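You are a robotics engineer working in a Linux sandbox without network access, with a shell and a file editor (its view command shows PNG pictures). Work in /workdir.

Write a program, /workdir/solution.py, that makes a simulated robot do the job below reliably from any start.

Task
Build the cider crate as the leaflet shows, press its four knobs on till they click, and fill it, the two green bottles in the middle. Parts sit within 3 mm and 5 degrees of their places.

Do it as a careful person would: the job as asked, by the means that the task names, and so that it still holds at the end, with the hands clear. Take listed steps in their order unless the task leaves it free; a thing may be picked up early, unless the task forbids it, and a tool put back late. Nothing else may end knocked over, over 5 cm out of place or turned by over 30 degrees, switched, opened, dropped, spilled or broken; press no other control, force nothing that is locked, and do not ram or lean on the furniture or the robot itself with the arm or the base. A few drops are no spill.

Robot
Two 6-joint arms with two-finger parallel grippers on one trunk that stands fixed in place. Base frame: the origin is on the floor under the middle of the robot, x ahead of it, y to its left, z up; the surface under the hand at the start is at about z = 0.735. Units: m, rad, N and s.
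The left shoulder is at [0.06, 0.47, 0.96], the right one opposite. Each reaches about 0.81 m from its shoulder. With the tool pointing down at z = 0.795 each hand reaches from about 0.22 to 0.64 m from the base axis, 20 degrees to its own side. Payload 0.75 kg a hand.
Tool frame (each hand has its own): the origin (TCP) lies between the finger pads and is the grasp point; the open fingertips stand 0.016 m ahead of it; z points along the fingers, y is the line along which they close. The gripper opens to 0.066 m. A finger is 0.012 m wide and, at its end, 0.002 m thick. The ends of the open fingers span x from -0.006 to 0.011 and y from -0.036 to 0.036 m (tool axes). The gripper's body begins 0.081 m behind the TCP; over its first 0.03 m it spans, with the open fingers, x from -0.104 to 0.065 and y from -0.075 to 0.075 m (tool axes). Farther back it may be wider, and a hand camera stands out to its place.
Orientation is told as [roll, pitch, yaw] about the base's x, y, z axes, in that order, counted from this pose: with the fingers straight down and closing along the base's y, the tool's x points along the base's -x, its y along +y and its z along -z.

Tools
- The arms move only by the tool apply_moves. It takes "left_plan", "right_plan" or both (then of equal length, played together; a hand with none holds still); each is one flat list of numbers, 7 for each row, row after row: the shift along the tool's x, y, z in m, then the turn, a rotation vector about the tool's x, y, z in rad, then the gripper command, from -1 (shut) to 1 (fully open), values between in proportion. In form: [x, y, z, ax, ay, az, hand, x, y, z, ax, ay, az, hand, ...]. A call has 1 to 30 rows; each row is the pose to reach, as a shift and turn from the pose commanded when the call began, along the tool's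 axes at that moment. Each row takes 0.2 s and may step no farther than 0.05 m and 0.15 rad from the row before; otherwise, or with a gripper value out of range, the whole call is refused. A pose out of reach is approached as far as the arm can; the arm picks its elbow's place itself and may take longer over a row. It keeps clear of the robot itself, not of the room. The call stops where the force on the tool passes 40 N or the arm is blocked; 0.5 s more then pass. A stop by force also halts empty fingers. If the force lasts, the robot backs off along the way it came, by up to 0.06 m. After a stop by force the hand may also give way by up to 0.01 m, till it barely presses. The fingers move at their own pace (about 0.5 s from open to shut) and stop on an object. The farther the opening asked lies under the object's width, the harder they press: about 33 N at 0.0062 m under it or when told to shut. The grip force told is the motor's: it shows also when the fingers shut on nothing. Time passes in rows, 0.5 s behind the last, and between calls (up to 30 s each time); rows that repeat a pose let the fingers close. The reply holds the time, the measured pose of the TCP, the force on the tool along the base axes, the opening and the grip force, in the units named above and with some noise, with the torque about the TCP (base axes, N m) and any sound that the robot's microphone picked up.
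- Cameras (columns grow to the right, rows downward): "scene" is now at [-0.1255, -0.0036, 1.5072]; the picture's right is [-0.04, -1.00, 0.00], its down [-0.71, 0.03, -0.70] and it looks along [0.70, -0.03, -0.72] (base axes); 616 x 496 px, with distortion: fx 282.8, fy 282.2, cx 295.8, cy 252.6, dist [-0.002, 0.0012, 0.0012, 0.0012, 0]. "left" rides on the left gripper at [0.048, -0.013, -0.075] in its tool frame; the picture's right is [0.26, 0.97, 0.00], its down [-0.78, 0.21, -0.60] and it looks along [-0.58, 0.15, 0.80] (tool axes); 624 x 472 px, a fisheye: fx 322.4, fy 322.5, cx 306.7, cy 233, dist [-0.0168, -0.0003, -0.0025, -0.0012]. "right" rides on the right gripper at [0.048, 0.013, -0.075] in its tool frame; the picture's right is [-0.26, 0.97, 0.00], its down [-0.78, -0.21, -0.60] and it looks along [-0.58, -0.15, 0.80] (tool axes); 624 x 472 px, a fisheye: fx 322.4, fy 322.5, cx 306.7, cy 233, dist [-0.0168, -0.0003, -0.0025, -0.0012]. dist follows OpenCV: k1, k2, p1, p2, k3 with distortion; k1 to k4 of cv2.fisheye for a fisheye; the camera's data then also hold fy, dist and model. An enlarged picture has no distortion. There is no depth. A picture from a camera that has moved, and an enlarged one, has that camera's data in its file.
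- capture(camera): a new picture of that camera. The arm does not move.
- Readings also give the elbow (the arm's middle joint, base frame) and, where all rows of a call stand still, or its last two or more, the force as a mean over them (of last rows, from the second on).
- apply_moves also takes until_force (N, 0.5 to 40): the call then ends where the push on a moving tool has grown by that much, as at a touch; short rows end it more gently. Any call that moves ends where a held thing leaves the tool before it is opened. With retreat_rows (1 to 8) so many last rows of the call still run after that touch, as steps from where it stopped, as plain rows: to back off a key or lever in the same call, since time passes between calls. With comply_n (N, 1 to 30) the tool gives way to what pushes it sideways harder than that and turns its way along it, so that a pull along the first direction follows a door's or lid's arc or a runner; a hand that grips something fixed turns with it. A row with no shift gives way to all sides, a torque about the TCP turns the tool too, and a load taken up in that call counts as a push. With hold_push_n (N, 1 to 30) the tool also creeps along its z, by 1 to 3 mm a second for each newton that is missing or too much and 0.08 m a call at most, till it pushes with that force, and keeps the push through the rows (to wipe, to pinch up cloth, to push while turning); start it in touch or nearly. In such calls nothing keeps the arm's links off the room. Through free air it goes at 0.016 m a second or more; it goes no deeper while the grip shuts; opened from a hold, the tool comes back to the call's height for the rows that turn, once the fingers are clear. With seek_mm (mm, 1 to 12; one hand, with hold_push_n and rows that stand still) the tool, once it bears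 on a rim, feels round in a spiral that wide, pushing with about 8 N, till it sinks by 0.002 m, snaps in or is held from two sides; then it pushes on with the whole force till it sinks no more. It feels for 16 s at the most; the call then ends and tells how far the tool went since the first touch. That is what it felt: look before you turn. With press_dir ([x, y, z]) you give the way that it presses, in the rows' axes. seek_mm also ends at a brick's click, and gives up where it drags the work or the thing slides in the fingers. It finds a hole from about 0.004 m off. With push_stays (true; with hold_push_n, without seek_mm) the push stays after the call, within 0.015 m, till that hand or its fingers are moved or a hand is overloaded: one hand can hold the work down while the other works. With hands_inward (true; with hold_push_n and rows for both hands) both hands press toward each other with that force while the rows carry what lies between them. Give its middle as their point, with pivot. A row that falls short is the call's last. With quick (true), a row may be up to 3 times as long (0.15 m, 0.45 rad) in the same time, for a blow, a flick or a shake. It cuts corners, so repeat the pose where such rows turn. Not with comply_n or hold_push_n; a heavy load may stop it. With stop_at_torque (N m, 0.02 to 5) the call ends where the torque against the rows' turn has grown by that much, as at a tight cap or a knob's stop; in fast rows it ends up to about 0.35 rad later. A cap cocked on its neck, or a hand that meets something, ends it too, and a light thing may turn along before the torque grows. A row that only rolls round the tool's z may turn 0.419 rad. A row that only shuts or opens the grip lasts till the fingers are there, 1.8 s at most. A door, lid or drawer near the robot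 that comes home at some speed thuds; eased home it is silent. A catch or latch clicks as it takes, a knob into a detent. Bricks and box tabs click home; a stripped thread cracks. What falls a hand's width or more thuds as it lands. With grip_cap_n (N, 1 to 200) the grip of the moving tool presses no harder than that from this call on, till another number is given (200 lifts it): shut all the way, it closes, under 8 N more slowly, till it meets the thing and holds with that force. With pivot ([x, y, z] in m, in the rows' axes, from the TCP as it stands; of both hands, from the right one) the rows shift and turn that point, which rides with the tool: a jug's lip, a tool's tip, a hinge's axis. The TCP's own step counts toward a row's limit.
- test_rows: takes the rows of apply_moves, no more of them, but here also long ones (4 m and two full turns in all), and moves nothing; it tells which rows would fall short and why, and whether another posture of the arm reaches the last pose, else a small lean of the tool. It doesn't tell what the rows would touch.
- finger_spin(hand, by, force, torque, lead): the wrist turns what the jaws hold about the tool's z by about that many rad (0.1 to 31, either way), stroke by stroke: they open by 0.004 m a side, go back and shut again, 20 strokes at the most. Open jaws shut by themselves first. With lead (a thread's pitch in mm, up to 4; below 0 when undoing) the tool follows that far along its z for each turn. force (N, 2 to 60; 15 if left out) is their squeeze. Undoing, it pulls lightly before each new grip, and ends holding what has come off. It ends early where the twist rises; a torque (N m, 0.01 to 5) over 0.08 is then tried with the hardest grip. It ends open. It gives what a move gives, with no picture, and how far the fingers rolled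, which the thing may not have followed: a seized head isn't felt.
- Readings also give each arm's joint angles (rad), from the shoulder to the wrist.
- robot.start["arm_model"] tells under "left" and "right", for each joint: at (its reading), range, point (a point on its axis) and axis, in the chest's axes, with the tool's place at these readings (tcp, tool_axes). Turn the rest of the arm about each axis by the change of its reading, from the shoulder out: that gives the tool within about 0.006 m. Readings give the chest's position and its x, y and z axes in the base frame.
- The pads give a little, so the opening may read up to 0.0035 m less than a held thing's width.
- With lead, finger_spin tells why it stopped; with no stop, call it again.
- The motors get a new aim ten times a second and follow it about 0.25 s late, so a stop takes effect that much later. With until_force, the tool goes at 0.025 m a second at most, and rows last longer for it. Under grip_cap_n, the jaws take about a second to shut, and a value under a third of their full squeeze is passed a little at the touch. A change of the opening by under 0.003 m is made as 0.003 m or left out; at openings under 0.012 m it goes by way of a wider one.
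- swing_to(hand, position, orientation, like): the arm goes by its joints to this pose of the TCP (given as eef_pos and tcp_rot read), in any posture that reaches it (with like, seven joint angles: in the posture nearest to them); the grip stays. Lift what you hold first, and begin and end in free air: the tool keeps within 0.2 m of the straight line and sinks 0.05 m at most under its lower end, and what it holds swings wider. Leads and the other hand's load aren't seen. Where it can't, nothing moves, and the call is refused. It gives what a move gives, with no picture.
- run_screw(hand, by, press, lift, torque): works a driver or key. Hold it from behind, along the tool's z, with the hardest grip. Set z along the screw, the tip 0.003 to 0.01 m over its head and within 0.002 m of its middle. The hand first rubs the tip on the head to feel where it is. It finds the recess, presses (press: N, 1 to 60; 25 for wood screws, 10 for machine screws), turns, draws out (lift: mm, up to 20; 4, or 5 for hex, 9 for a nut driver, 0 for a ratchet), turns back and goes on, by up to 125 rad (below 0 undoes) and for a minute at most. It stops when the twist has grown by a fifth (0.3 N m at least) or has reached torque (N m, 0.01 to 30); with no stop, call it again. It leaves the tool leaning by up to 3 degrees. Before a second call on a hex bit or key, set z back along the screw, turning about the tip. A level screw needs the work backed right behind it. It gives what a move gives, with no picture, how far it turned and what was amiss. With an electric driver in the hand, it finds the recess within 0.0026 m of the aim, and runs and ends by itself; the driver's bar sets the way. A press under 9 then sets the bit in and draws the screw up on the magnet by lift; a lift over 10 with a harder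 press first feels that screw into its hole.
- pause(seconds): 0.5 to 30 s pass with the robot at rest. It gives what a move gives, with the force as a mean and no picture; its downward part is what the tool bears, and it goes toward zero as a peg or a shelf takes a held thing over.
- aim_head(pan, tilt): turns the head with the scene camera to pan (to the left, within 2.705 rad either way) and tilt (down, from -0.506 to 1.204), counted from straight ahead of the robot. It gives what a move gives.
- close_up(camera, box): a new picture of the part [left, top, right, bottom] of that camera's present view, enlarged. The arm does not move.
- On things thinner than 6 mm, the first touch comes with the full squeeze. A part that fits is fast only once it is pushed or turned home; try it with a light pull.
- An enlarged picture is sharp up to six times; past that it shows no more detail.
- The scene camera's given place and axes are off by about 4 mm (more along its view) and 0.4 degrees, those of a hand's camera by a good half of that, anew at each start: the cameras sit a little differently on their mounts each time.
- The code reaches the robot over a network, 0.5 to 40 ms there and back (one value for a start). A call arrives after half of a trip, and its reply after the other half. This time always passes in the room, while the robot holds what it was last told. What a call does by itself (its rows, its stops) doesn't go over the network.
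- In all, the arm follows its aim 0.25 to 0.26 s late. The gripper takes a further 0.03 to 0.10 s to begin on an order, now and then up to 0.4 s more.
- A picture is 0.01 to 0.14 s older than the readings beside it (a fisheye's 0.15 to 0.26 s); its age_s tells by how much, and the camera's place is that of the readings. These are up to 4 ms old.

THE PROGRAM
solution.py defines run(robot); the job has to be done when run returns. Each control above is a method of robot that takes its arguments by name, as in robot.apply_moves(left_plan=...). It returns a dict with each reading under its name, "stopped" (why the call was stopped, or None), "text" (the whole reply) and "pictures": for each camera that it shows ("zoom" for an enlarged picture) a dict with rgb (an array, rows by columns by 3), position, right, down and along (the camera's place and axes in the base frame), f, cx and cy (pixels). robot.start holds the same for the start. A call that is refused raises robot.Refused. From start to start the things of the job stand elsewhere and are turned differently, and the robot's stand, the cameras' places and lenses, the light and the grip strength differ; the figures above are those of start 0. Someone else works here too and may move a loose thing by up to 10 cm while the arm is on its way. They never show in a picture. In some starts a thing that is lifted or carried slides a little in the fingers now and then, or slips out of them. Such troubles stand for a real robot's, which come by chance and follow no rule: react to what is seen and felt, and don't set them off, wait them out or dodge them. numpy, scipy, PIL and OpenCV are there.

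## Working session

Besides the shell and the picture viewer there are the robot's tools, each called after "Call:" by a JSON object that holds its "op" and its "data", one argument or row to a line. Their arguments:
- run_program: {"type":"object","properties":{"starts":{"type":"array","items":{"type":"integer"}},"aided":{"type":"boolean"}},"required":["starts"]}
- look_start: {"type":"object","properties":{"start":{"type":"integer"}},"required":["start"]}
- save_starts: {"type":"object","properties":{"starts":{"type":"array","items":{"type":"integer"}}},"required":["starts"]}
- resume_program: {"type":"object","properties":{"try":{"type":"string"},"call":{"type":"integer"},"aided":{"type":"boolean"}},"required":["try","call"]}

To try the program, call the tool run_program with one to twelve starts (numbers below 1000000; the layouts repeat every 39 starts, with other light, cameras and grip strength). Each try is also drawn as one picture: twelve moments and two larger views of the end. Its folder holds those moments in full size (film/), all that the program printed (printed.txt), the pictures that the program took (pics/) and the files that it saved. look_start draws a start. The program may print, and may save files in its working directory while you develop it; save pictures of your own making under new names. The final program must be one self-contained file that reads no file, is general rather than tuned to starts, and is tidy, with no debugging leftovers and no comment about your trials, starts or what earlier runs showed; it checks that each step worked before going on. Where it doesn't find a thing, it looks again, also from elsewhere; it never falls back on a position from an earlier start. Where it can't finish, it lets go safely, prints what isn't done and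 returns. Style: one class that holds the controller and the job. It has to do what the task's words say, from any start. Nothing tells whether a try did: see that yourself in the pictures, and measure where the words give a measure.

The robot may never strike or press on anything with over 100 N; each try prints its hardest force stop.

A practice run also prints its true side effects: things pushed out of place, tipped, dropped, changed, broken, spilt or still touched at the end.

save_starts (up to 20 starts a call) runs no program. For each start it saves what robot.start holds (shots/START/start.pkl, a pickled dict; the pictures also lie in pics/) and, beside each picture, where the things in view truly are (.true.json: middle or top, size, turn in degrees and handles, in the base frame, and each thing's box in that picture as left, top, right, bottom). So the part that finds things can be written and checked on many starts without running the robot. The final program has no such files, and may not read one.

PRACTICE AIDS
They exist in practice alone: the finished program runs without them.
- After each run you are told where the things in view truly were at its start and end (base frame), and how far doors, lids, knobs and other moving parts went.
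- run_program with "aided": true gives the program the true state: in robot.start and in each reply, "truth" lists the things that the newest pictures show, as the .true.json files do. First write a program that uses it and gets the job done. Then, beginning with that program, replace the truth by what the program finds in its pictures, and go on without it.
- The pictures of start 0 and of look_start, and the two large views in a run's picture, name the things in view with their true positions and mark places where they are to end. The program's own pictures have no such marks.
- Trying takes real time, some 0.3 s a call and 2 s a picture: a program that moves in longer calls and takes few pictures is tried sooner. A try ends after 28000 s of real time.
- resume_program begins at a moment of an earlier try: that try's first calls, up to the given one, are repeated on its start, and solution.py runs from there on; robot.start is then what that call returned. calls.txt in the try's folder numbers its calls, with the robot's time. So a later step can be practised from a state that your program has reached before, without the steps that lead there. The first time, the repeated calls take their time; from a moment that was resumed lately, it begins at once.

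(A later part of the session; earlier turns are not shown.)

```bash
cd /workdir && cat src/p1_geometry.py
```

```text
"""Build the cider crate with two soft arms, guided by a model that is fitted to the pictures.

Every part has a model made of blocks and cones. The same models predict the edges that a
camera should see (to measure poses), and tell whether a hand has room (to plan moves).
Lengths are in metres, angles in radians; a pose is a 4 x 4 matrix in the base frame.
"""
from functools import lru_cache
from itertools import product
from types import SimpleNamespace as Record

import cv2
import numpy as np
from scipy.spatial.transform import Rotation

TABLE = 0.735
HANDS = ("left", "right")
UP = np.array([0.0, 0.0, 1.0])
DOWN = np.diag([-1.0, 1.0, -1.0])       # tool axes at roll = pitch = yaw = 0
EDGE_NOISE = 1.5                        # pixels; generous, since neighbouring samples err alike

# The kit. A part's origin is the middle of its underside, its x runs along its length.
FLOOR_TOP, BOARD_TOP, POST_TOP = 0.012, 0.0728, 0.100
POST_X, POST_Y, SLOT_X, CELL_X, CELL_Y = 0.110, 0.076, 0.034, 0.068, 0.034
SLAT_WIDTH, SLAT_HEIGHT = 0.022, 0.018
SLAT_LENGTH = {"long": 0.246, "short": 0.178}
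DIVIDER_HEIGHT, RACK_BED = 0.060, 0.008
KNOB_HEIGHT, KNOB_RADIUS = 0.024, 0.011
BOTTLE_HEIGHT, BOTTLE_RADIUS = 0.169, 0.0276

# Rough colours in top light; only the sense of the step across an edge is relied on.
RED, WOOD, POST, GREEN = (106, 70, 70), (222, 196, 142), (190, 143, 95), (88, 155, 118)
WHITE, YELLOW, HOLE = (225, 225, 228), (222, 190, 70), (30, 25, 18)
GOLD, BRASS = (225, 192, 105), (165, 125, 50)
BROWN_GLASS, GREEN_GLASS, RACK, METAL = (66, 34, 26), (42, 72, 40), (125, 88, 58), (48, 48, 56)


# ---------------------------------------------------------------- poses

def turn(vector):
    return Rotation.from_rotvec(np.asarray(vector, float)).as_matrix()


def turn_of(matrix):
    return Rotation.from_matrix(matrix[:3, :3]).as_rotvec()


def about(axis, angles):
    """Rotations about the x (0), y (1) or z (2) axis."""
    angles = np.asarray(angles, float)
    a, b = (axis + 1) % 3, (axis + 2) % 3
    result = np.zeros(angles.shape + (3, 3))
    result[..., axis, axis] = 1
    result[..., a, a] = result[..., b, b] = np.cos(angles)
    result[..., b, a], result[..., a, b] = np.sin(angles), -np.sin(angles)
    return result


def pose(place=(0, 0, 0), axes=np.eye(3)):
    place = np.asarray(place, float)
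    result = np.zeros(np.broadcast_shapes(place.shape[:-1], axes.shape[:-2]) + (4, 4))
    result[..., :3, :3], result[..., :3, 3], result[..., 3, 3] = axes, place, 1
    return result


def upright(x, y, z, yaw=0.0):
    return pose(np.stack(np.broadcast_arrays(x, y, z), -1), about(2, yaw))


def inverse(a):
    return pose(-a[:3, :3].T @ a[:3, 3], a[:3, :3].T)


def carry(a, points):
    """Points of a frame in the frame above it; with many poses, all points for each of them."""
    place = a[:3, 3] if a.ndim == 2 else a[..., None, :3, 3]
    return np.asarray(points, float) @ a[..., :3, :3].swapaxes(-1, -2) + place


def shifted(a, by):
    return pose(a[..., :3, 3] + by, a[..., :3, :3])


def raised(a, by):
    return shifted(a, np.multiply.outer(by, UP))


def twist(a):
    return np.concatenate([a[:3, 3], turn_of(a)])


def untwist(six):
    return pose(six[:3], turn(six[3:]))


def yaw_of(a):
    """Heading of a pose, taken from its y axis so that it also holds for a leaning tool."""
    return np.arctan2(-a[..., 0, 1], a[..., 1, 1])


def tilt_of(a):
    return np.arccos(np.clip(a[2, 2], -1, 1))


def wrap(angle, period=2 * np.pi):
    return (angle + period / 2) % period - period / 2


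def length(vectors):
    return np.linalg.norm(vectors, axis=-1)


def unit(vectors):
    return vectors / np.maximum(length(vectors), 1e-12)[..., None]


# ---------------------------------------------------------------- shapes

CORNERS = np.array(list(product((0, 1), repeat=3)))
BLOCK_EDGES = [(a, b) for a in range(8) for b in range(a) if a ^ b in (1, 2, 4)]
BLOCK_FACES = [np.flatnonzero(CORNERS[:, axis] == side) for axis in range(3) for side in (0, 1)]


def block(low, high, colour):
    """A box between two opposite corners."""
    return np.where(CORNERS, np.maximum(low, high), np.minimum(low, high)).astype(float), colour


def wedge(first, second, colour):
    """A block between two level rectangles, each given as (x0, x1, y0, y1, z)."""
    ends = (first, second)
    return np.array([(ends[k][i], ends[k][2 + j], ends[k][4]) for i, j, k in CORNERS]), colour


def lathe(profile, colour, x=0.0, y=0.0):
    """A body round an upright axis, from (radius, height) points, as a list of cones."""
    return [(x, y, z0, max(z1, z0 + 1e-4), r0, r1, *colour)
            for (r0, z0), (r1, z1) in zip(profile, profile[1:])]


def shape(blocks=(), cones=()):
    """Collect blocks and cones with their face planes and with samples along their edges."""
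    cones = np.array(cones, float).reshape(-1, 9)
    normals, offsets, points, tangents = [], [], [np.zeros((0, 3))], [np.zeros((0, 3))]
    for corners, _ in blocks:
        for face in BLOCK_FACES:
            a, b, c, d = corners[face]
            normal = unit(np.cross(d - a, c - b))
            normal *= np.sign(normal @ (corners[face].mean(0) - corners.mean(0)))
            normals.append(normal)
            offsets.append((corners @ normal).max())
        for a, b in BLOCK_EDGES:
            span = corners[b] - corners[a]
            count = int(round(length(span) / 0.004))
            points.append(corners[a] + np.outer((np.arange(count) + 0.5) / max(count, 1), span))
            tangents.append(np.tile(unit(span), (count, 1)))
    rims = {(x, y, round(z, 3), r): z for x, y, z0, z1, r0, r1 in cones[:, :6]
            for z, r in ((z0, r0), (z1, r1)) if r > 0.002}
    for (x, y, _, radius), z in rims.items():
        angle = np.linspace(0, 2 * np.pi, int(10 + radius * 1100), endpoint=False)
        cos, sin, flat = np.cos(angle), np.sin(angle), np.zeros_like(angle)
        points.append(np.stack([x + radius * cos, y + radius * sin, z + flat], 1))
        tangents.append(np.stack([-sin, cos, flat], 1))
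    points = np.concatenate(points)
    low, high = points.min(0), points.max(0)
    return Record(normals=np.reshape(normals, (-1, 6, 3)), offsets=np.reshape(offsets, (-1, 6)),
                  colours=np.array([colour for _, colour in blocks], float), cones=cones,
                  corners=[corners for corners, _ in blocks], points=points,
                  tangents=np.concatenate(tangents), low=low, high=high,
                  middle=(low + high) / 2, radius=length(high - low) / 2 + 0.002)


def slat_shape(kind, colour):
    half, width = SLAT_LENGTH[kind] / 2, SLAT_WIDTH / 2
    holes = [cone for x in (0.013 - half, half - 0.013) for profile in
             ([(0, -0.0002), (0.0055, -0.0001)], [(0.0055, SLAT_HEIGHT), (0, SLAT_HEIGHT)])
             for cone in lathe(profile, HOLE, x)]
    return shape([block((-half, -width, 0), (half, width, SLAT_HEIGHT), colour)], holes)


def crate_shape():
    waist = BOARD_TOP - 0.030
    blocks = [block((-0.125, -0.09, 0), (0.125, 0.09, FLOOR_TOP), WOOD),
              block((-0.098, -0.003, FLOOR_TOP), (0.098, 0.003, waist), WOOD)]
    blocks += [block((a, -0.003, waist), (b, 0.003, BOARD_TOP), WOOD)
               for a, b in ((-0.098, -0.0376), (-0.0304, 0.0304), (0.0376, 0.098))]
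    post = [(0.005, FLOOR_TOP), (0.005, POST_TOP - 0.004), (0.0025, POST_TOP), (0, POST_TOP)]
    return shape(blocks, [cone for x in (-POST_X, POST_X) for y in (-POST_Y, POST_Y)
                          for cone in lathe(post, POST, x, y)])


def bottle_shape(colour):
    glass = [(0.026, 0), (BOTTLE_RADIUS, 0.003), (BOTTLE_RADIUS, 0.099), (0.012, 0.138),
             (0.0118, 0.1614)]
    cap = [(0, 0.1613), (0.0142, 0.1614), (0.0134, 0.1685), (0, BOTTLE_HEIGHT)]
    return shape(cones=lathe(glass, colour) + lathe(cap[:3], BRASS) + lathe(cap[2:], GOLD))


SHAPES = {
    "crate": crate_shape(),
    "long": slat_shape("long", WOOD),
    "short": slat_shape("short", GREEN),
    "divider": shape([block((-0.064, -0.003, 0.030), (0.064, 0.003, DIVIDER_HEIGHT), WHITE),
                      block((-0.064, -0.003, 0), (-0.0036, 0.003, 0.030), WHITE),
                      block((0.0036, -0.003, 0), (0.064, 0.003, 0.030), WHITE)]),
    "knob": shape(cones=lathe([(0, 0), (KNOB_RADIUS, 0), (KNOB_RADIUS, 0.0197),
                               (0.007, KNOB_HEIGHT), (0, KNOB_HEIGHT)], YELLOW)),
    "brown": bottle_shape(BROWN_GLASS),
    "green": bottle_shape(GREEN_GLASS),
    "rack": shape([block((-0.035, -0.048, 0), (0.035, 0.048, RACK_BED), RACK)] +
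                  [block((x - 0.005, -0.043, RACK_BED), (x + 0.005, 0.043, 0.023), RACK)
                   for x in (-0.022, 0.022)]),
    "leaflet": shape([wedge((-0.211, 0.211, 0, 0.170, 0), (-0.211, 0.211, 0.162, 0.170, 0.26), WHITE)]),
}


@lru_cache(maxsize=None)
def hand_shape(opening_mm):
    """The fingers, their rail, the wrist, the camera and its housing, in the tool frame."""
    blocks = [block((-0.024, -0.075, -0.115), (0.030, 0.075, -0.081), METAL),
              block((-0.024, -0.026, -0.215), (0.028, 0.026, -0.115), METAL),
              block((-0.106, -0.028, -0.135), (-0.024, 0.028, -0.081), METAL),
              block((0.030, -0.030, -0.115), (0.066, 0.030, -0.066), METAL)]
    sections = np.array([(-0.0014, 0.0085, 0, 0.0018, 0.016), (-0.0125, 0.020, 0.0017, 0.014, -0.030),
                         (-0.017, 0.024, 0.002, 0.036, -0.046), (-0.024, 0.027, 0.002, 0.042, -0.081)])
    sections[:, 2:4] += opening_mm / 2000
    fingers = [wedge(*(sections[k:k + 2] * (1, 1, side, side, 1)), METAL)
               for k in range(3) for side in (-1, 1)]
    form = shape(fingers + blocks)
    exact = form.points[:, 2] > -0.018      # only the fingers' ends are modelled well enough to fit
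    form.points, form.tangents = form.points[exact], form.tangents[exact]
    return form


def link_shape(span, half_width):
    return shape([block((-half_width, -half_width, -0.03), (half_width, half_width, span), METAL)])


def body_of(form, where, kind=None):
    """A rigid body. One with a carrier rides along with it, at its seat in the carrier's frame."""
    return Record(kind=kind, shape=form, pose=where, carrier=None, seat=None, glass=None, site=None)


def ride_along(bodies):
    for body in bodies:
        if body.carrier:
            body.pose = body.carrier.pose @ body.seat


def hit_shape(form, origin, rays):
    """Distance, shape-frame normal and colour where each ray first meets the shape."""
    depth = np.full(len(rays), np.inf)
    normal, colour = np.zeros((len(rays), 3)), np.zeros((len(rays), 3))
    index = np.arange(len(rays))
    with np.errstate(divide="ignore", invalid="ignore"):
        if len(form.normals):
            slope = (rays @ form.normals.reshape(-1, 3).T).reshape(len(rays), -1, 6)
            reach = (form.offsets - form.normals @ origin) / slope
            entries = np.where(slope < 0, reach, -np.inf)
            enter, leave = entries.max(2), np.where(slope >= 0, reach, np.inf).min(2)
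            enter = np.where((enter < leave) & (enter > 0), enter, np.inf)
            best = enter.argmin(1)
            depth, colour = enter[index, best], form.colours[best]
            normal = form.normals[best, entries[index, best].argmax(1)]
        if len(form.cones):
            x, y, z0, z1, r0, r1 = form.cones[:, :6].T
            flare = (r1 - r0) / (z1 - z0)
            ox, oy, radius = origin[0] - x, origin[1] - y, r0 + flare * (origin[2] - z0)
            dx, dy, dz = rays[:, :1], rays[:, 1:2], rays[:, 2:]
            a = dx * dx + dy * dy - (flare * dz) ** 2
            b = ox * dx + oy * dy - flare * dz * radius
            root = np.sqrt(b * b - a * (ox * ox + oy * oy - radius * radius))
            reach = np.stack([(-b - root) / a, (-b + root) / a])
            z = origin[2] + reach * dz
            reach = np.where((z >= z0) & (z <= z1) & (reach > 0), reach, np.inf).min(0)
            best = reach.argmin(1)
            reach = reach[index, best]
            nearer = np.flatnonzero(reach < depth)
            best = best[nearer]
            radial = unit(origin[:2] + reach[nearer, None] * rays[nearer, :2] - form.cones[best, :2])
            normal[nearer] = unit(np.column_stack([radial, -flare[best]]))
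            depth[nearer], colour[nearer] = reach[nearer], form.cones[best, 6:]
    return depth, normal, colour


def cast(bodies, origin, rays):
    """Distance, shaded colour and body number (-1: the table) that each ray meets first."""
    depth = np.where(rays[:, 2] < -1e-6, (TABLE - origin[2]) / np.minimum(rays[:, 2], -1e-6), 9.0)
    colour, owner = np.tile(np.array(RED, float), (len(rays), 1)), np.full(len(rays), -1)
    for number, body in enumerate(bodies):
        to_middle = carry(body.pose, body.shape.middle) - origin
        along = rays @ to_middle
        near = np.flatnonzero(to_middle @ to_middle - along ** 2 < body.shape.radius ** 2)
        if not len(near):
            continue
        axes = body.pose[:3, :3]
        reach, normal, paint = hit_shape(body.shape, carry(inverse(body.pose), origin),
                                         rays[near] @ axes)
        won = reach < depth[near]
        light = 0.68 + 0.32 * (normal[won] @ axes[2])
        near = near[won]
        depth[near], colour[near], owner[near] = reach[won], paint[won] * light[:, None], number
    return depth, colour, owner


def outline(form, eye):
    """Samples of all edges of a shape, with the flanks of its cones as seen from the eye."""
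    points, tangents = [form.points], [form.tangents]
    for x, y, z0, z1, r0, r1 in form.cones[form.cones[:, 3] - form.cones[:, 2] > 0.003, :6]:
        away = np.hypot(eye[0] - x, eye[1] - y)
        grazing = (r0 + (r1 - r0) / (z1 - z0) * (eye[2] - z0)) / max(away, 1e-6)
        if abs(grazing) < 1:
            count = max(1, int((z1 - z0) / 0.003))
            for side in (-1, 1):
                angle = np.arctan2(eye[1] - y, eye[0] - x) + side * np.arccos(grazing)
                a, b = (np.array([x + r * np.cos(angle), y + r * np.sin(angle), z])
                        for r, z in ((r0, z0), (r1, z1)))
                points.append(a + np.outer((np.arange(count) + 0.5) / count, b - a))
                tangents.append(np.tile(unit(b - a), (count, 1)))
    return np.concatenate(points), np.concatenate(tangents)


# ---------------------------------------------------------------- cameras

def camera_pose(picture):
    axes = np.column_stack([picture["right"], picture["down"], picture["along"]])
    return pose(picture["position"], Rotation.from_matrix(axes).as_matrix())


def project(picture, points):
    """Pixels of points that are given in the camera's frame."""
    x, y, z = np.moveaxis(points, -1, 0)
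    if picture.get("model") == "fisheye":
        radius = np.maximum(np.hypot(x, y), 1e-9)
        angle = np.minimum(np.arctan2(radius, z), 1.4)
        gain = angle * np.polyval([*picture["dist"][::-1], 1], angle * angle) / radius
        x, y = x * gain, y * gain
    else:
        z = np.maximum(z, 1e-3)
        x, y = x / z, y / z
        if "dist" in picture:
            k1, k2, p1, p2, k3 = picture["dist"]
            square = np.minimum(x * x + y * y, 4.0)
            gain = np.polyval([k3, k2, k1, 1], square)
            x, y = (x * gain + 2 * p1 * x * y + p2 * (square + 2 * x * x),
                    y * gain + 2 * p2 * x * y + p1 * (square + 2 * y * y))
    return np.stack([picture["cx"] + picture["f"] * x,
                     picture["cy"] + picture.get("fy", picture["f"]) * y], -1)


def in_picture(picture, points, pixels, border=4):
    rows, columns = picture["rgb"].shape[:2]
    return ((pixels[..., 0] > border) & (pixels[..., 0] < columns - 1 - border) &
            (pixels[..., 1] > border) & (pixels[..., 1] < rows - 1 - border) &
            (points[..., 2] > 0.55 * length(points)))


def sample(image, pixels):
    """The image's values at a 2-d array of pixels."""
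    return cv2.remap(image, pixels.astype(np.float32), None, cv2.INTER_LINEAR,
                     borderMode=cv2.BORDER_REPLICATE)


def expected_edges(view, targets, reach):
    """The edges of the targets that a view should show, each with the evidence across it.

    The evidence is the picture's colour step, in the sense that the model predicts, at every
    pixel within `reach` of the predicted place.
    """
    eye = view.body.pose @ view.mount
    back, origin = inverse(eye), eye[:3, 3]
    parts = [outline(body.shape, carry(inverse(body.pose), origin)) for body in targets]
    owner = np.concatenate([np.full(len(p), k) for k, (p, _) in enumerate(parts)])
    local = np.concatenate([p for p, _ in parts])
    points = np.concatenate([carry(b.pose, p) for b, (p, _) in zip(targets, parts)])
    tangents = np.concatenate([t @ b.pose[:3, :3].T for b, (_, t) in zip(targets, parts)])
    rays, away = unit(points - origin), length(points - origin)
    across = np.cross(rays, tangents)
    seen = carry(back, points)
    keep = np.flatnonzero(in_picture(view.picture, seen, project(view.picture, seen)) &
                          (length(across) > 0.25))
    bodies = view.things + view.robot
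    keep = keep[cast(bodies, origin, rays[keep])[0] > away[keep] - 0.001]
    aside = unit(across[keep]) * 2.0 / view.picture["f"]
    sides = [cast(bodies, origin, unit(rays[keep] + sign * aside)) for sign in (1, -1)]
    contrast = sides[0][1] - sides[1][1]
    usable = (length(contrast) > 28) & (np.minimum(sides[0][0], sides[1][0]) > away[keep] - 0.012)
    others = [link for link in view.robot if all(link is not body for body in targets)]
    for sign in (1, -1):
        depth, _, link = cast(others, origin, unit(rays[keep] + sign * 4 * aside))
        usable &= (link < 0) | (depth > away[keep] - 0.003)
    keep, aside, contrast = keep[usable], aside[usable], contrast[usable]
    if not len(keep):
        return None
    pixels = project(view.picture, seen[keep])
    along = unit(project(view.picture, carry(back, points[keep] + 1e-4 * tangents[keep])) - pixels)
    normals = along[:, ::-1] * (1, -1)
    outward = project(view.picture, carry(back, points[keep] + 1e-2 * aside)) - pixels
    normals *= np.sign((outward * normals).sum(1))[:, None]
    line = pixels[:, None] + np.arange(-reach - 1, reach + 2)[:, None] * normals[:, None]
    colours = sum(sample(view.image, line + k * along[:, None]) for k in (-1.2, 0, 1.2)) / 3
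    steps = (colours[:, 2:] - colours[:, :-2]) / 2
    evidence = np.einsum("nsc,nc->ns", steps, unit(contrast))
    evidence *= evidence > 0.6 * length(steps)
    return Record(view=view, owner=owner[keep], local=local[keep], pixels=pixels, normals=normals,
                  evidence=evidence, contrast=length(contrast),
                  worth=np.minimum(length(contrast) / 110, 1) ** 2)


def edge_offsets(edges, targets, slots):
    """How far the model's edges now lie from where they were sampled, and the derivatives."""
    view = edges.view
    eye = view.body.pose @ view.mount
    poses = np.array([body.pose for body in targets])[edges.owner]
    points = np.einsum("nij,nj->ni", poses[:, :3, :3], edges.local) + poses[:, :3, 3]
    probes = carry(inverse(eye), points + np.vstack([np.zeros(3), 1e-5 * np.eye(3)])[:, None])
    moved = ((project(view.picture, probes) - edges.pixels) * edges.normals).sum(2)
    slope = ((moved[1:] - moved[0]) / 1e-5).T
    jacobian = np.zeros((len(points), 6 * len(slots)))
    for number, body in [(-1, view.body), *enumerate(targets)]:
        if id(body) not in slots:
            body = body.carrier
        if id(body) in slots:
            rows = edges.owner == number if number >= 0 else slice(None)
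            lever = np.cross(points[rows] - body.pose[:3, 3], slope[rows])
            change = np.hstack([slope[rows] @ body.pose[:3, :3], lever @ body.pose[:3, :3]])
            jacobian[rows, slots[id(body)]] += change if number >= 0 else -change
    return moved[0], jacobian


def belief(body, spread, base=None, expected=None):
    """A prior: the body's pose (relative to base, if given) with a spread along its own axes.

    The spread is six standard deviations or a covariance matrix.
    """
    if expected is None:
        expected = body.pose.copy() if base is None else inverse(base.pose) @ body.pose
    root = np.diag(spread) if np.ndim(spread) == 1 else np.linalg.cholesky(spread)
    return Record(body=body, base=base, expected=expected, weight=np.linalg.inv(root))


def belief_terms(beliefs, slots):
    """Information matrix and gradient of the priors."""
    size = 6 * len(slots)
    information, gradient = np.zeros((size, size)), np.zeros(size)
    for prior in beliefs:
        relative = prior.body.pose if prior.base is None else inverse(prior.base.pose) @ prior.body.pose
        jacobian = np.zeros((6, size))
        if id(prior.body) in slots:
            jacobian[:, slots[id(prior.body)]] = np.eye(6)
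        if id(prior.base) in slots:
            back = relative[:3, :3].T
            lever = back @ np.cross(relative[:3, 3], np.eye(3))
            jacobian[:, slots[id(prior.base)]] = -np.block([[back, lever], [np.zeros((3, 3)), back]])
        jacobian = prior.weight @ jacobian
        information += jacobian.T @ jacobian
        gradient += jacobian.T @ prior.weight @ twist(inverse(prior.expected) @ relative)
    return information, gradient


def edge_peaks(edges, reach):
    """Place and strength (0 to 1) of the local maxima of the evidence."""
    before, here, after = edges.evidence[:, :-2], edges.evidence[:, 1:-1], edges.evidence[:, 2:]
    strength = np.clip(here / (2.0 + 0.07 * edges.contrast[:, None]), 0, 1)
    strength *= (here > before) & (here >= after) & (strength > 0.3)
    refined = 0.5 * (before - after) / np.minimum(before - 2 * here + after, -1e-6)
    return np.arange(1 - reach, reach) + np.clip(refined, -0.5, 0.5), strength


def search_step(views, targets, slots, beliefs, reach):
    """Coarse stage: the step of the free bodies after which most edges meet some evidence."""
    sets = [e for e in (expected_edges(view, targets, reach) for view in views) if e]
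    if not sets:
        return np.zeros(6 * len(slots))
    jacobian = np.vstack([edge_offsets(edges, targets, slots)[1] for edges in sets])
    strength = np.vstack([edge_peaks(edges, reach)[1] for edges in sets]).astype(np.float32)
    worth = np.concatenate([edges.worth for edges in sets])[:, None]
    thinned = slice(None, None, 1 + len(strength) // 500)
    jacobian, strength, worth = jacobian[thinned], strength[thinned], worth[thinned]
    information, gradient = belief_terms(beliefs, slots)
    centre = -np.linalg.solve(information, gradient)
    mean, scatter = centre, 2.0 * np.linalg.inv(information)
    draws, rows = np.random.default_rng(0), np.arange(len(strength))[:, None]
    tries = np.zeros((1, len(mean)))
    for width in np.geomspace(reach / 5, 1.0, 7):
        distance = np.arange(strength.shape[1])
        closeness = np.exp(-0.5 * ((distance[:, None] - distance) / width) ** 2).astype(np.float32)
        support = np.pad(worth * np.minimum(strength @ closeness, 1), ((0, 0), (1, 1)))
        tries = np.vstack([tries[:20], draws.multivariate_normal(mean, scatter, 1200, method="eigh")])
        columns = np.clip(np.rint(jacobian @ tries.T).astype(int) + reach, 0, 2 * reach)
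        surprise = (((tries - centre) @ information) * (tries - centre)).sum(1)
        tries = tries[np.argsort(0.3 * surprise - support[rows, columns].sum(0))[:60]]
        mean, scatter = tries[:15].mean(0), 0.85 * np.cov(tries.T) + 0.15 * scatter
    return tries[0]


def fit_poses(views, targets, beliefs, reaches=(16,)):
    """Fit the bodies that have beliefs, so that the targets' edges match the views.

    Returns the covariance of each free body and, for each target, how many edge samples were
    expected and how many of them were found; faint ones count for less.
    """
    free = list({id(body): body for prior in beliefs for body in (prior.base, prior.body) if body}.values())
    slots = {id(body): slice(6 * k, 6 * k + 6) for k, body in enumerate(free)}

    def take(step):
        for body in free:
            body.pose = body.pose @ untwist(step[slots[id(body)]])
        ride_along(body for body in targets if id(body) not in slots)

    for reach in reaches:
        take(search_step(views, targets, slots, beliefs, reach))
    for reach, gates in ((8, (5, 4, 3, 2.5)), (4, (2.5, 2, 1.6, 1.6))):
        sets = [e for e in (expected_edges(view, targets, reach) for view in views) if e]
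        peaks = [edge_peaks(edges, reach) for edges in sets]
        for gate in gates:
            information, gradient = belief_terms(beliefs, slots)
            expected, found = np.zeros((2, len(targets)))
            for edges, (places, strengths) in zip(sets, peaks):
                moved, jacobian = edge_offsets(edges, targets, slots)
                misses = moved[:, None] - places
                weights = strengths * np.maximum(1 - (misses / gate) ** 2, 0) ** 2
                chosen = np.arange(len(moved)), weights.argmax(1)
                weighted = jacobian.T * weights[chosen] * edges.worth / EDGE_NOISE ** 2
                information += weighted @ jacobian
                gradient += weighted @ misses[chosen]
                expected += np.bincount(edges.owner, edges.worth, len(targets))
                found += np.bincount(edges.owner, edges.worth * (weights[chosen] > 0.1), len(targets))
            take(-np.linalg.solve(information, gradient))
    scatter = np.linalg.inv(information)
    return Record(expected=dict(zip(map(id, targets), expected)), found=dict(zip(map(id, targets), found)),
                  scatter={key: scatter[slot, slot] for key, slot in slots.items()})



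def confirmed(fit, body):
    return fit.found[id(body)] > max(6, 0.55 * fit.expected[id(body)])


def refuted(fit, body):
    return fit.found[id(body)] < 0.45 * fit.expected[id(body)] - 4
```

```bash
cd /workdir && cat src/p2_finding.py dev/dbg.py dev/x3.py dev/kin.py dev/mk.py dev/ed.py dev/viz.py
```

```text
# ---------------------------------------------------------------- finding things by colour

CELL = 0.002                                        # side of a cell of the maps of the table
MAP_CORNER, MAP_SIZE = np.array([0.05, -0.95]), (500, 950)
MAP_POINTS = MAP_CORNER + CELL * np.moveaxis(np.indices(MAP_SIZE), 0, -1)

# What shows each kind from above: colour, half length, half width, height and least match.
MARKS = {
    "leaflet": ("white", 0.205, 0.008, 0.005, 0.30),
    "crate": ("warm", 0.125, 0.090, 0.014, 0.45),
    "long": ("warm", 0.123, 0.013, 0.015, 0.40),
    "short": ("green", 0.089, 0.013, 0.015, 0.40),
    "divider": ("white", 0.066, 0.006, 0.062, 0.30),
    "bottle": ("warm", 0.014, 0.014, 0.166, 0.35),
    "knob": ("yellow", 0.012, 0.012, 0.014, 0.30),
}
ROUND = ("bottle", "knob")


def colour_masks(image):
    """Which pixels have the colours of the kit, once the picture is balanced on the table."""
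    def hues(colours):
        red, green, blue = np.moveaxis(np.log(colours + 8), -1, 0)
        return red - green, blue - green, colours.max(-1)

    redness, blueness, level = hues(image)
    table = image[(redness > 0.22) & (blueness > -0.2) & (level > 50)]
    if len(table) > 5000:
        redness, blueness, level = hues(image * (RED / np.median(table, 0)).astype(np.float32))
    return {"table": (redness > 0.2) & (blueness > -0.15) & (level > 45),
            "warm": (np.abs(redness - 0.1) < 0.23) & (blueness < -0.06) & (level > 110),
            "yellow": (np.abs(redness - 0.1) < 0.25) & (blueness < -0.5) & (level > 90),
            "green": (redness < -0.2) & (blueness > -0.4) & (level > 70),
            "white": (np.abs(redness) < 0.15) & (blueness > -0.07) & (level > 120)}


def colour_map(views, colour, height):
    """Where a level plane shows the colour and no known thing or arm is in the way."""
    points = np.dstack([MAP_POINTS, np.full(MAP_SIZE, TABLE + height)])
    result = np.zeros(MAP_SIZE, bool)
    for view in views:
        eye = view.body.pose @ view.mount
        seen = carry(inverse(eye), points)
        pixels = project(view.picture, seen)
        shown = sample(colour_masks(view.image)[colour].astype(np.float32), pixels) > 0.5
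        shown &= in_picture(view.picture, seen, pixels, 1) & ~result
        rays = points[shown] - eye[:3, 3]
        depth, _, owner = cast(view.things + view.robot, eye[:3, 3], unit(rays))
        shown[shown] = (owner < 0) | (depth > length(rays) + 0.03)
        result |= shown
    return result


def sightings(views, kind, table, count):
    """The likeliest places of things of a kind that stand on the table, the best one first."""
    colour, half_length, half_width, height, least = MARKS[kind]
    shown = colour_map(views, colour, height).astype(np.float32)
    rim = 0.007
    half = int((np.hypot(half_length, half_width) + 2 * rim) / CELL)
    offsets = CELL * (np.moveaxis(np.indices((2 * half + 1,) * 2), 0, -1) - half)
    best, best_yaw = np.zeros((2, *MAP_SIZE))
    for yaw in [0.0] if kind in ROUND else np.radians(np.arange(-180, 0, 4)):
        local = np.abs(offsets @ about(2, yaw)[:2, :2])
        outside = (length(local) - half_length if kind in ROUND else
                   (local - (half_length, half_width)).max(-1))
        inner, ring = outside < 0, (outside > 0.002) & (outside < 0.002 + rim)
        match = cv2.filter2D(shown, -1, (inner / inner.sum() - ring / ring.sum()).astype(np.float32))
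        best_yaw[match > best] = yaw
        best = np.maximum(match, best)
    best *= table > 0.01
    places = []
    while len(places) < count and best.max() > least:
        cell = np.unravel_index(best.argmax(), MAP_SIZE)
        places.append(upright(*MAP_POINTS[cell], TABLE, best_yaw[cell]))
        local = np.abs((MAP_POINTS - MAP_POINTS[cell]) @ places[-1][:2, :2])
        best[(local < (half_length + 0.008, half_width + 0.008)).all(-1)] = 0
    return places


def glass_colour(views, bottle):
    """Whether a bottle is green or brown, from its neck and shoulder."""
    angle, height = np.meshgrid(np.linspace(0, 2 * np.pi, 24), np.linspace(0.10, 0.155, 12))
    radius = np.interp(height, (0.099, 0.138), (BOTTLE_RADIUS, 0.012))
    points = carry(bottle.pose, np.dstack([radius * np.cos(angle), radius * np.sin(angle), height]))
    votes = 0
    for view in views:
        eye = view.body.pose @ view.mount
        seen, rays = carry(inverse(eye), points), (points - eye[:3, 3]).reshape(-1, 3)
        pixels = project(view.picture, seen)
        clear = cast(view.things + view.robot, eye[:3, 3], unit(rays))[0] > length(rays) - 0.002
        colours = sample(view.image, pixels)[in_picture(view.picture, seen, pixels) &
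                                             clear.reshape(angle.shape)]
        votes += np.sign(colours[:, 1] - colours[:, 0]).sum()
    return "green" if votes > 0 else "brown"


def table_top(views):
    """Map of how far inside the table's edge each cell lies, from the hull of the table's colour."""
    shown = cv2.morphologyEx(colour_map(views, "table", 0).astype(np.uint8), cv2.MORPH_OPEN,
                             np.ones((5, 5), np.uint8))
    rims = cv2.findContours(shown, cv2.RETR_EXTERNAL, cv2.CHAIN_APPROX_SIMPLE)[0]
    hull = cv2.convexHull(max(rims, key=cv2.contourArea))
    inside = cv2.fillConvexPoly(np.zeros(MAP_SIZE, np.uint8), hull, 1)
    return CELL * cv2.distanceTransform(inside, cv2.DIST_L2, 5)
import os, pickle, sys, time, traceback
sys.path.insert(0, '/workdir/dev')
import viz
np.set_printoptions(precision=1, suppress=True, linewidth=200)
S = Record(**globals())
LOG = open('log.txt', 'w', buffering=1)
def mm(a): return np.round(1e3*np.asarray(a), 1)
def where(T): return '(%.4f %.4f %.4f yaw %.1f tilt %.1f)' % (*T[:3,3], np.degrees(yaw_of(T)), np.degrees(min(tilt_of(T), np.pi-tilt_of(T))))
class Spy:
    def __init__(s, r): s.r = r; s.start = r.start; s.Refused = r.Refused; s.n = 0; s.last = r.start; s.spent = 0
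    def __getattr__(s, name):
        def f(**k):
            s.n += 1; t = time.time(); out = getattr(s.r, name)(**k); s.spent += time.time() - t
            if 'time' in out: s.last = out
            if out.get('stopped'): print('   !! call', s.n, name, 'STOPPED', out['stopped'], file=LOG)
            for line in out.get('text', '').split('\n'):
                if any(w in line.lower() for w in ('sound', 'heard', 'microphone', 'click', 'thud')): print('   ~~ call', s.n, line, [k for k in out if not k.startswith(('left', 'right'))], file=LOG)
            return out
        return f
class Debug(CrateBuilder):
    def __init__(s, robot): super().__init__(Spy(robot)); s.t0 = time.time()
    def say(s, *a): print('[%d %.0fs]' % (s.robot.n, s.robot.last['time']), *a, file=LOG)
    def follow(s, arm, joints, free=True, push=0.0):
        r = super().follow(arm, joints, free, push); T = true_tool(arm, np.array(joints[-1]), arm.errors)
        s.say('     ', arm.name[0], len(joints), 'rows' if free else 'ROWS', 'z %.1f' % (1e3*(arm.hand.pose[2,3]-TABLE)), 'miss', mm(arm.hand.pose[:3,3]-T[:3,3]), mm(turn_of(arm.hand.pose @ inverse(T))), 'F', arm.force, 'open %.1f' % (1e3*arm.opening), *(['push', push] if push else []))
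        return r
    def lower(s, arm, frame, goal, stops, span):
        n = s.robot.n; h = super().lower(arm, frame, goal, stops, span); here = arm.hand.pose @ frame
        s.say('    lower', s.robot.n - n, 'calls, ends', mm((here-goal)[:3,3]), mm(turn_of(here @ inverse(goal))))
        return h
    def look(s, arm, beliefs=(), scene=None):
        h = arm.hand.pose; bodies = [x for x in s.parts() if any(x is b.body or x is b.base for b in beliefs)]; old = [b.pose for b in bodies]
        r = super().look(arm, beliefs, scene)
        bad = ['%s %d/%d' % (t.kind, r.found[id(t)], r.expected[id(t)]) for t in s.parts() if refuted(r, t)]
        s.say('    look', arm.name[0], 'hand', mm(arm.hand.pose[:3,3]-h[:3,3]), mm(turn_of(arm.hand.pose @ inverse(h))), '%d/%d' % (r.found[id(arm.hand)], r.expected[id(arm.hand)]),
              'all %d/%d' % (sum(r.found.values()), sum(r.expected.values())), *(['REFUTED', bad] if bad else []))
        for b, o in zip(bodies, old):
            s.say('         ', b.kind, mm((b.pose-o)[:3,3]), mm(turn_of(b.pose @ inverse(o))), 'sd', mm(np.sqrt(np.diag(r.scatter[id(b)]))[:3]), '%d/%d' % (r.found[id(b)], r.expected[id(b)]))
        viz.tile([viz.overlay(S, v, s.parts() + [arm.hand], 1) for v in r.views], 'look_%04d.jpg' % s.robot.n, len(r.views))
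        return r
    def pick(s, way):
        s.say('WAY', way.arm.name, way.thing.kind, way.site.name if way.site else '-', 'cost %.1f lean %.0f' % (way.cost, 180-np.degrees(tilt_of(way.grip))), where(way.thing.pose), where(way.goal))
        return super().pick(way)
    def advance(s):
        pickle.dump({k: v for k, v in vars(s).items() if k != 'robot'}, open('state_%04d.pkl' % s.robot.n, 'wb'))
        try: super().advance()
        except Exception as e: s.say('TROUBLE', repr(e)); raise
    def load(s, f):
        vars(s).update(pickle.load(open(f, 'rb'))); s.robot.n = int(f[-8:-4]); s.t0 = time.time()
    def end(s):
        for t in s.things: print('  ', t.kind, t.glass or '', t.site or '', where(t.pose), file=LOG)
        print('real %.0f s, in calls %.0f s; open sites %d' % (time.time()-s.t0, s.robot.spent, len(s.open_sites())))
def run(robot):
    b=Debug(robot)
    try:
        b.start_up()
        while b.open_sites()[0].kind!='knob': b.advance()
        pickle.dump({k: v for k, v in vars(b).items() if k != 'robot'}, open('state_%04d.pkl' % b.robot.n, 'wb'))
    except Exception: traceback.print_exc()
    finally: b.end()
"planner on a layout, with perfect arms and no vision"
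import sys,pickle,time; sys.path[:0]=['/workdir/dev']
from sol import *
def w(T): return '(%.3f %.3f %.0f)'%(*T[:2,3],np.degrees(yaw_of(T)))
class Kin(CrateBuilder):
    def __init__(s,n):
        st=pickle.load(open(f'/workdir/shots/{n}/start.pkl','rb')); super().__init__(Record(start=st)); s.log=[]
        L,table=pickle.load(open(f'/workdir/lay/{n}.pkl','rb')); s.table=table.astype(np.float32)
        for k,g,P in L:
            if n>11 and k=='leaflet': continue
            o=body_of(SHAPES[g or k],P,k); o.glass=g
            if k=='knob' and n>11 and (P[1,3]>-.05 or any(overlap(footprint(o.shape,P),footprint(t.shape,t.pose)) for t in s.things)): continue
            s.things.append(o)
        s.crate=s.all_of('crate')[0]; rng=np.random.default_rng(n)
        if n>11:
            o=body_of(SHAPES['leaflet'],upright(.67,s.crate.pose[1,3],TABLE,-np.pi/2),'leaflet')
            while any(overlap(footprint(o.shape,shifted(o.pose,(-.01,0,0))),footprint(t.shape,t.pose)) for t in s.things): o.pose[0,3]+=.01
            s.things.append(o)
        while len(s.all_of('knob'))<4:
            o=body_of(SHAPES['knob'],upright(rng.uniform(.28,.46),rng.uniform(-.5,-.2),TABLE),'knob')
            if read_map(s.table,o.pose[:3,3])>.04 and not any(overlap(footprint(o.shape,o.pose,(.02,.02)),footprint(t.shape,t.pose)) for t in s.things): s.things.append(o)
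        for a in s.arms.values(): a.synced=True; s.follow(a,[joints_for(a,s.rest_pose(a))])
    def follow(s,arm,joints,free=True,push=0):
        arm.joints=np.array(joints[-1]); arm.opening=KIT[arm.held.kind].width if arm.held else arm.grip; arm.reading=link_poses(arm,arm.joints)[2]; s.update_links(arm)
    def lower(s,arm,frame,goal,stops,span): s.follow(arm,[joints_for(arm,goal@inverse(frame))]); return 0
    def set_grip(s,arm,o): arm.grip=o; arm.opening=o or s.way.spec.width
    def press(s,way): pass
    def look(s,arm,beliefs=(),scene=None): return Record(found={id(t):99 for t in s.things},expected={id(t):99 for t in s.things})
    def pick(s,way):
        s.way=way; lean=np.degrees(np.pi-tilt_of(way.grip)); a=way.arm
        far=max(length(wrist_of(a,T)) for T in (raised(way.thing.pose@way.grip,.03),raised(way.goal@way.grip,way.rise)))
        tag=(way.thing.kind[:2] if way.site else 'DRAG' if way.spec is KIT['post'] else way.thing.kind.upper())
        s.log.append('%s%s%.0f:%.1f'%(tag,'<>'[a.name=='right'],lean,way.cost)+('' if way.site else w(way.thing.pose)+w(way.goal))+('!%.3f'%far if far>.586 else ''))
        s.worst=max(getattr(s,'worst',0),way.cost); super().pick(way)
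if __name__=='__main__':
  for n in map(int,sys.argv[1:]):
    t=time.time(); b=Kin(n); k=0
    try:
        while b.open_sites() and k<40: b.advance(); k+=1
    except RuntimeError as e: b.log.append('FAIL '+str(e)+' '+str(b.open_sites()[0].kind)+str([w(x) for x in b.stations.values()]))
    print(n,'%.0fs'%(time.time()-t),k,'worst %.1f'%getattr(b,'worst',0),' '.join(b.log),flush=True)
"concatenate the parts into dev/sol.py (importable) ; with args: also write solution.py with the extra dev files appended"
import sys,glob
src=''.join(open(f).read() for f in sorted(glob.glob('/workdir/src/p*.py')))
open('/workdir/dev/sol.py','w').write(src)
if len(sys.argv)>1:
    open('/workdir/solution.py','w').write(src+''.join('\n\n'+open(f'/workdir/dev/{n}.py').read() for n in sys.argv[1:] if n!='final'))
"tiny edit helper: from ed import *; f=F('src/..'); f.rep(a,b); f.between(a,b,new); f.save()"
class F:
    def __init__(s,p): s.p='/workdir/'+p; s.s=open(s.p).read()
    def rep(s,a,b):
        assert s.s.count(a)==1,(s.s.count(a),a); s.s=s.s.replace(a,b); s.save()
    def between(s,a,b,new):
        i=s.s.index(a); j=s.s.index(b,i+1) if b else len(s.s); s.s=s.s[:i]+new+s.s[j:]; s.save()
    def save(s): open(s.p,'w').write(s.s)
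import numpy as np, cv2
from PIL import Image
def overlay(S, view, targets, scale=2, crop=None, robot=False):
    im=cv2.resize(view.picture['rgb'],None,fx=scale,fy=scale,interpolation=cv2.INTER_CUBIC)
    e=S.expected_edges(view,targets,4) if targets else None
    if e:
        at,st=S.edge_peaks(e,4); ok=((np.abs(at)<1.3)&(st>0)).any(1)
        for p,o in zip(e.pixels,ok):
            cv2.circle(im,tuple(int(round(v*16)) for v in (p+.5)*scale-.5),14,(0,255,255) if o else (255,0,255),-1,cv2.LINE_AA,4)
    if robot:
        eye=view.body.pose@view.mount
        for b in view.robot:
            P=S.carry(S.inverse(eye)@b.pose,b.shape.points); px=S.project(view.picture,P)
            for p in px[S.in_picture(view.picture,P,px,0)]: cv2.circle(im,tuple(int(round(v)) for v in (p+.5)*scale-.5),1,(255,255,0),-1)
    if crop: im=im[crop[1]*scale:crop[3]*scale,crop[0]*scale:crop[2]*scale]
    return im
def tile(ims,out,cols=2):
    w=max(i.shape[1] for i in ims);h=max(i.shape[0] for i in ims);M=np.zeros((h*((len(ims)+cols-1)//cols),w*cols,3),np.uint8)
    for k,i in enumerate(ims): M[(k//cols)*h:(k//cols)*h+i.shape[0],(k%cols)*w:(k%cols)*w+i.shape[1]]=i
    Image.fromarray(M).save(out)
```

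```bash
cd /workdir && cat runs/011_start0/log.txt | cut -c1-190 | tail -60; ls runs/011_start0; tail -5 runs/011_start0/calls.txt | cut -c1-400
```

```text
[44 96s]           long [ 0.5  3.3 -0. ] [ 0.   0.  -3.6] sd [0.6 0.2 0.1] 111/112
[45 98s]       l 1 rows z 43.1 miss [-0.6  1.  -0.1] [ 3.2  1.5 -0.6] F [-7.8  9.3  3.6] open 36.0
[46 99s]       l 1 rows z 27.0 miss [ 0.1  0.5 -1.2] [3.6 1.1 0.2] F [-7.2  9.4  4. ] open 36.0
[47 100s]       l 1 rows z 21.7 miss [ 0.6 -0.2  0.5] [2.7 0.1 0.9] F [-7.9 10.   3.8] open 36.0
[47 100s]     lower 3 calls, ends [ 0.6 -0.2  0.5] [3.7 0.9 0.4]
[49 102s]       l 3 rows z 44.2 miss [ 1.4 -1.7 -2.6] [-11.2  -6.9  -2.8] F [ 6.5 -7.7 -8.1] open 20.9
[51 112s]       l 40 rows z 48.2 miss [-0.8  0.2  2. ] [ 1.7 -5.2  6. ] F [2.7 0.1 4.5] open 20.9
[53 112s]     look l hand [-2.4  1.5  1.5] [ -3.2 -10.7  -0.7] 14/38 all 440/547
[53 112s]           long [-2.7  3.2 -0.7] [-6.7 -2.  -0.6] sd [0.3 0.3 0.3] 263/270
[54 113s]       l 1 rows z 29.2 miss [-5.2 -0.8 -2.2] [-4.6  2.8 -0.8] F [-5.7  0.   4.9] open 20.9
[55 115s]       l 1 rows z 30.1 miss [-2.2  0.3 -1.3] [2.2 8.6 0.2] F [-9.6  1.4  2. ] open 20.9
[56 116s]       l 1 rows z 30.9 miss [-0.1  0.  -0.1] [ 1.3  1.6 -2.8] F [-6.8  0.9  2.9] open 20.9
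[57 117s]       l 1 rows z 27.5 miss [-0.6 -0.9  0.2] [1.8 6.2 2.3] F [-9.2  0.7  4.2] open 20.9
[58 118s]       l 1 rows z 27.9 miss [ 0.3 -0.6  0.5] [ 1.5 -2.  -2.8] F [-3.8  0.2  2.1] open 20.9
[59 119s]       l 1 rows z 27.6 miss [ 0.6 -0.7  0.3] [-3.3 -3.6 -1.1] F [-1.6 -0.5  1.1] open 20.9
[60 120s]       l 1 rows z 27.6 miss [ 0.8 -0.7  0.3] [-3.1 -3.  -3.1] F [-1.  -0.4  2.6] open 20.9
[61 121s]       l 1 rows z 27.6 miss [-0.1  0.5  0.2] [2.4 0.6 4.6] F [-7.7  1.1  2.2] open 20.9
[62 122s]       l 1 rows z 23.4 miss [0.4 0.6 2.1] [4.3 0.5 4.8] F [-9.1  0.1  9.3] open 20.9
[62 122s]     lower 9 calls, ends [0.5 0.7 0.1] [4.8 6.9 5. ]
[63 124s]       l 1 ROWS z 23.5 miss [0.7 0.2 0.1] [ 0.8 -1.9  1.6] F [-9.   0.9  2.6] open 20.9
[65 126s]       l 4 rows z 68.4 miss [0.9 0.1 0.9] [-2.4 -5.3 -1.2] F [-1.   0.6 -7.3] open 36.0
[67 126s]     look l hand [0.9 0.1 0.6] [-1.3  3.9  2. ] 39/48 all 2502/2749
[67 126s]           long [2.6 1.4 0. ] [-0.   0.   7.1] sd [0.5 0.2 0.1] 304/312
[67 126s] WAY left crate - cost 2.3 lean 35 (0.5173 0.0273 0.7349 yaw -96.0 tilt 0.0) (0.3660 -0.0160 0.7350 yaw -0.0 tilt 0.0)
[69 136s]       l 36 rows z 122.6 miss [0.6 0.1 1.9] [-2.7 -4.5 -5.8] F [-19.4  13.1   0.5] open 32.8
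[70 136s]     look l hand [-2.3 -1.3 -0.3] [-4.7  0.   0.2] 9/16 all 412/517
[70 136s]           crate [-1.6 -2.5  0. ] [-0.   0.  -0.8] sd [0.6 0.7 0.1] 184/208
[71 137s]       l 1 rows z 97.6 miss [ 2.2  0.6 -1.1] [-1.3 -0.8 -2.2] F [-17.6  12.7   2.9] open 19.8
[72 138s]       l 1 rows z 72.1 miss [ 2.4 -4.4  3.2] [ -6.2 -11.6   6.3] F [0.  0.4 4.2] open 19.8
[73 140s]       l 1 rows z 67.8 miss [-2.1 -1.7 -1. ] [ 2.6  5.  -1.1] F [-3.2  1.6  2. ] open 19.8
[74 141s]       l 1 rows z 63.0 miss [-1.6  1.8 -5.3] [5.4 3.2 0.3] F [11.4 -7.9  0.3] open 19.8
[75 142s]       l 1 rows z 67.1 miss [-0.8  1.5 -1.7] [ 1.2  9.3 -2.7] F [-15.   11.    1.2] open 19.8
[76 143s]       l 1 rows z 66.5 miss [1.9 1.  4.6] [ 0.7 -4.4 -0.4] F [-14.2   9.6   3.7] open 19.8
[77 144s]       l 1 rows z 64.7 miss [ 0.4 -1.5  2.8] [-0.5 -8.6  1.8] F [-13.6   9.7   3.8] open 19.8
[77 144s]     lower 7 calls, ends [ 0.5 -1.5  2.8] [ 2.3 -4.9 -9. ]
   !! call 79 apply_moves STOPPED stopped in row 5 (left hand): the force on the tool passed its limit at 40 N (the readings are from after the stop); the commanded pose is now the measured 
[79 146s] TROUBLE RuntimeError('the left arm was stopped: stopped in row 5 (left hand): the force on the tool passed its limit at 40 N (the readings are from after the stop); the commanded p
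   leaflet   (0.6701 -0.0882 0.7349 yaw -94.4 tilt 0.0)
   crate   (0.5084 0.0232 0.7403 yaw -96.0 tilt 2.1)
   long   (0.3518 0.3121 0.7350 yaw -74.9 tilt 0.0)
   long   (0.4434 -0.5266 0.7350 yaw 180.0 tilt 0.0)
   long   (0.2734 0.2725 0.7350 yaw -93.5 tilt 0.0)
   long   (0.4426 0.4764 0.7350 yaw 90.4 tilt 0.0)
   short   (0.5314 0.2090 0.7350 yaw 179.8 tilt 0.0)
   short   (0.5159 0.2621 0.7350 yaw -179.4 tilt 0.0)
   short   (0.5201 0.3133 0.7350 yaw 179.7 tilt 0.0)
   short   (0.5991 0.4313 0.7350 yaw -78.6 tilt 0.0)
   divider   (0.3380 -0.2280 0.7430 yaw 179.8 tilt 0.0)
   divider   (0.3381 -0.1780 0.7430 yaw -0.2 tilt 0.0)
   bottle brown  (0.5778 -0.3968 0.7350 yaw 0.0 tilt 0.0)
   bottle green  (0.5078 -0.2939 0.7350 yaw 0.0 tilt 0.0)
   bottle green  (0.6037 -0.2996 0.7350 yaw 0.0 tilt 0.0)
   bottle brown  (0.4669 -0.3877 0.7350 yaw -0.0 tilt 0.0)
   bottle brown  (0.4608 -0.1998 0.7350 yaw -0.0 tilt 0.0)
   bottle brown  (0.5770 -0.1902 0.7350 yaw 0.0 tilt 0.0)
   knob   (0.3184 -0.2972 0.7350 yaw -0.0 tilt 0.0)
   knob   (0.3718 -0.3151 0.7350 yaw -0.0 tilt 0.0)
   knob   (0.3910 -0.3597 0.7350 yaw -0.0 tilt 0.0)
   knob   (0.2957 -0.4451 0.7350 yaw 0.0 tilt 0.0)
   rack   (0.3381 -0.2030 0.7350 yaw 179.8 tilt 0.0)
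calls.txt
film
film.png
log.txt
look_0010.jpg
look_0014.jpg
look_0018.jpg
look_0027.jpg
look_0040.jpg
look_0044.jpg
look_0053.jpg
look_0067.jpg
look_0070.jpg
pics
printed.txt
solution.py
state_0015.pkl
state_0040.pkl
state_0067.pkl
75 141.7 s apply_moves
76 142.8 s apply_moves
77 144.0 s apply_moves
78 144.9 s apply_moves
79 146.4 s apply_moves
```

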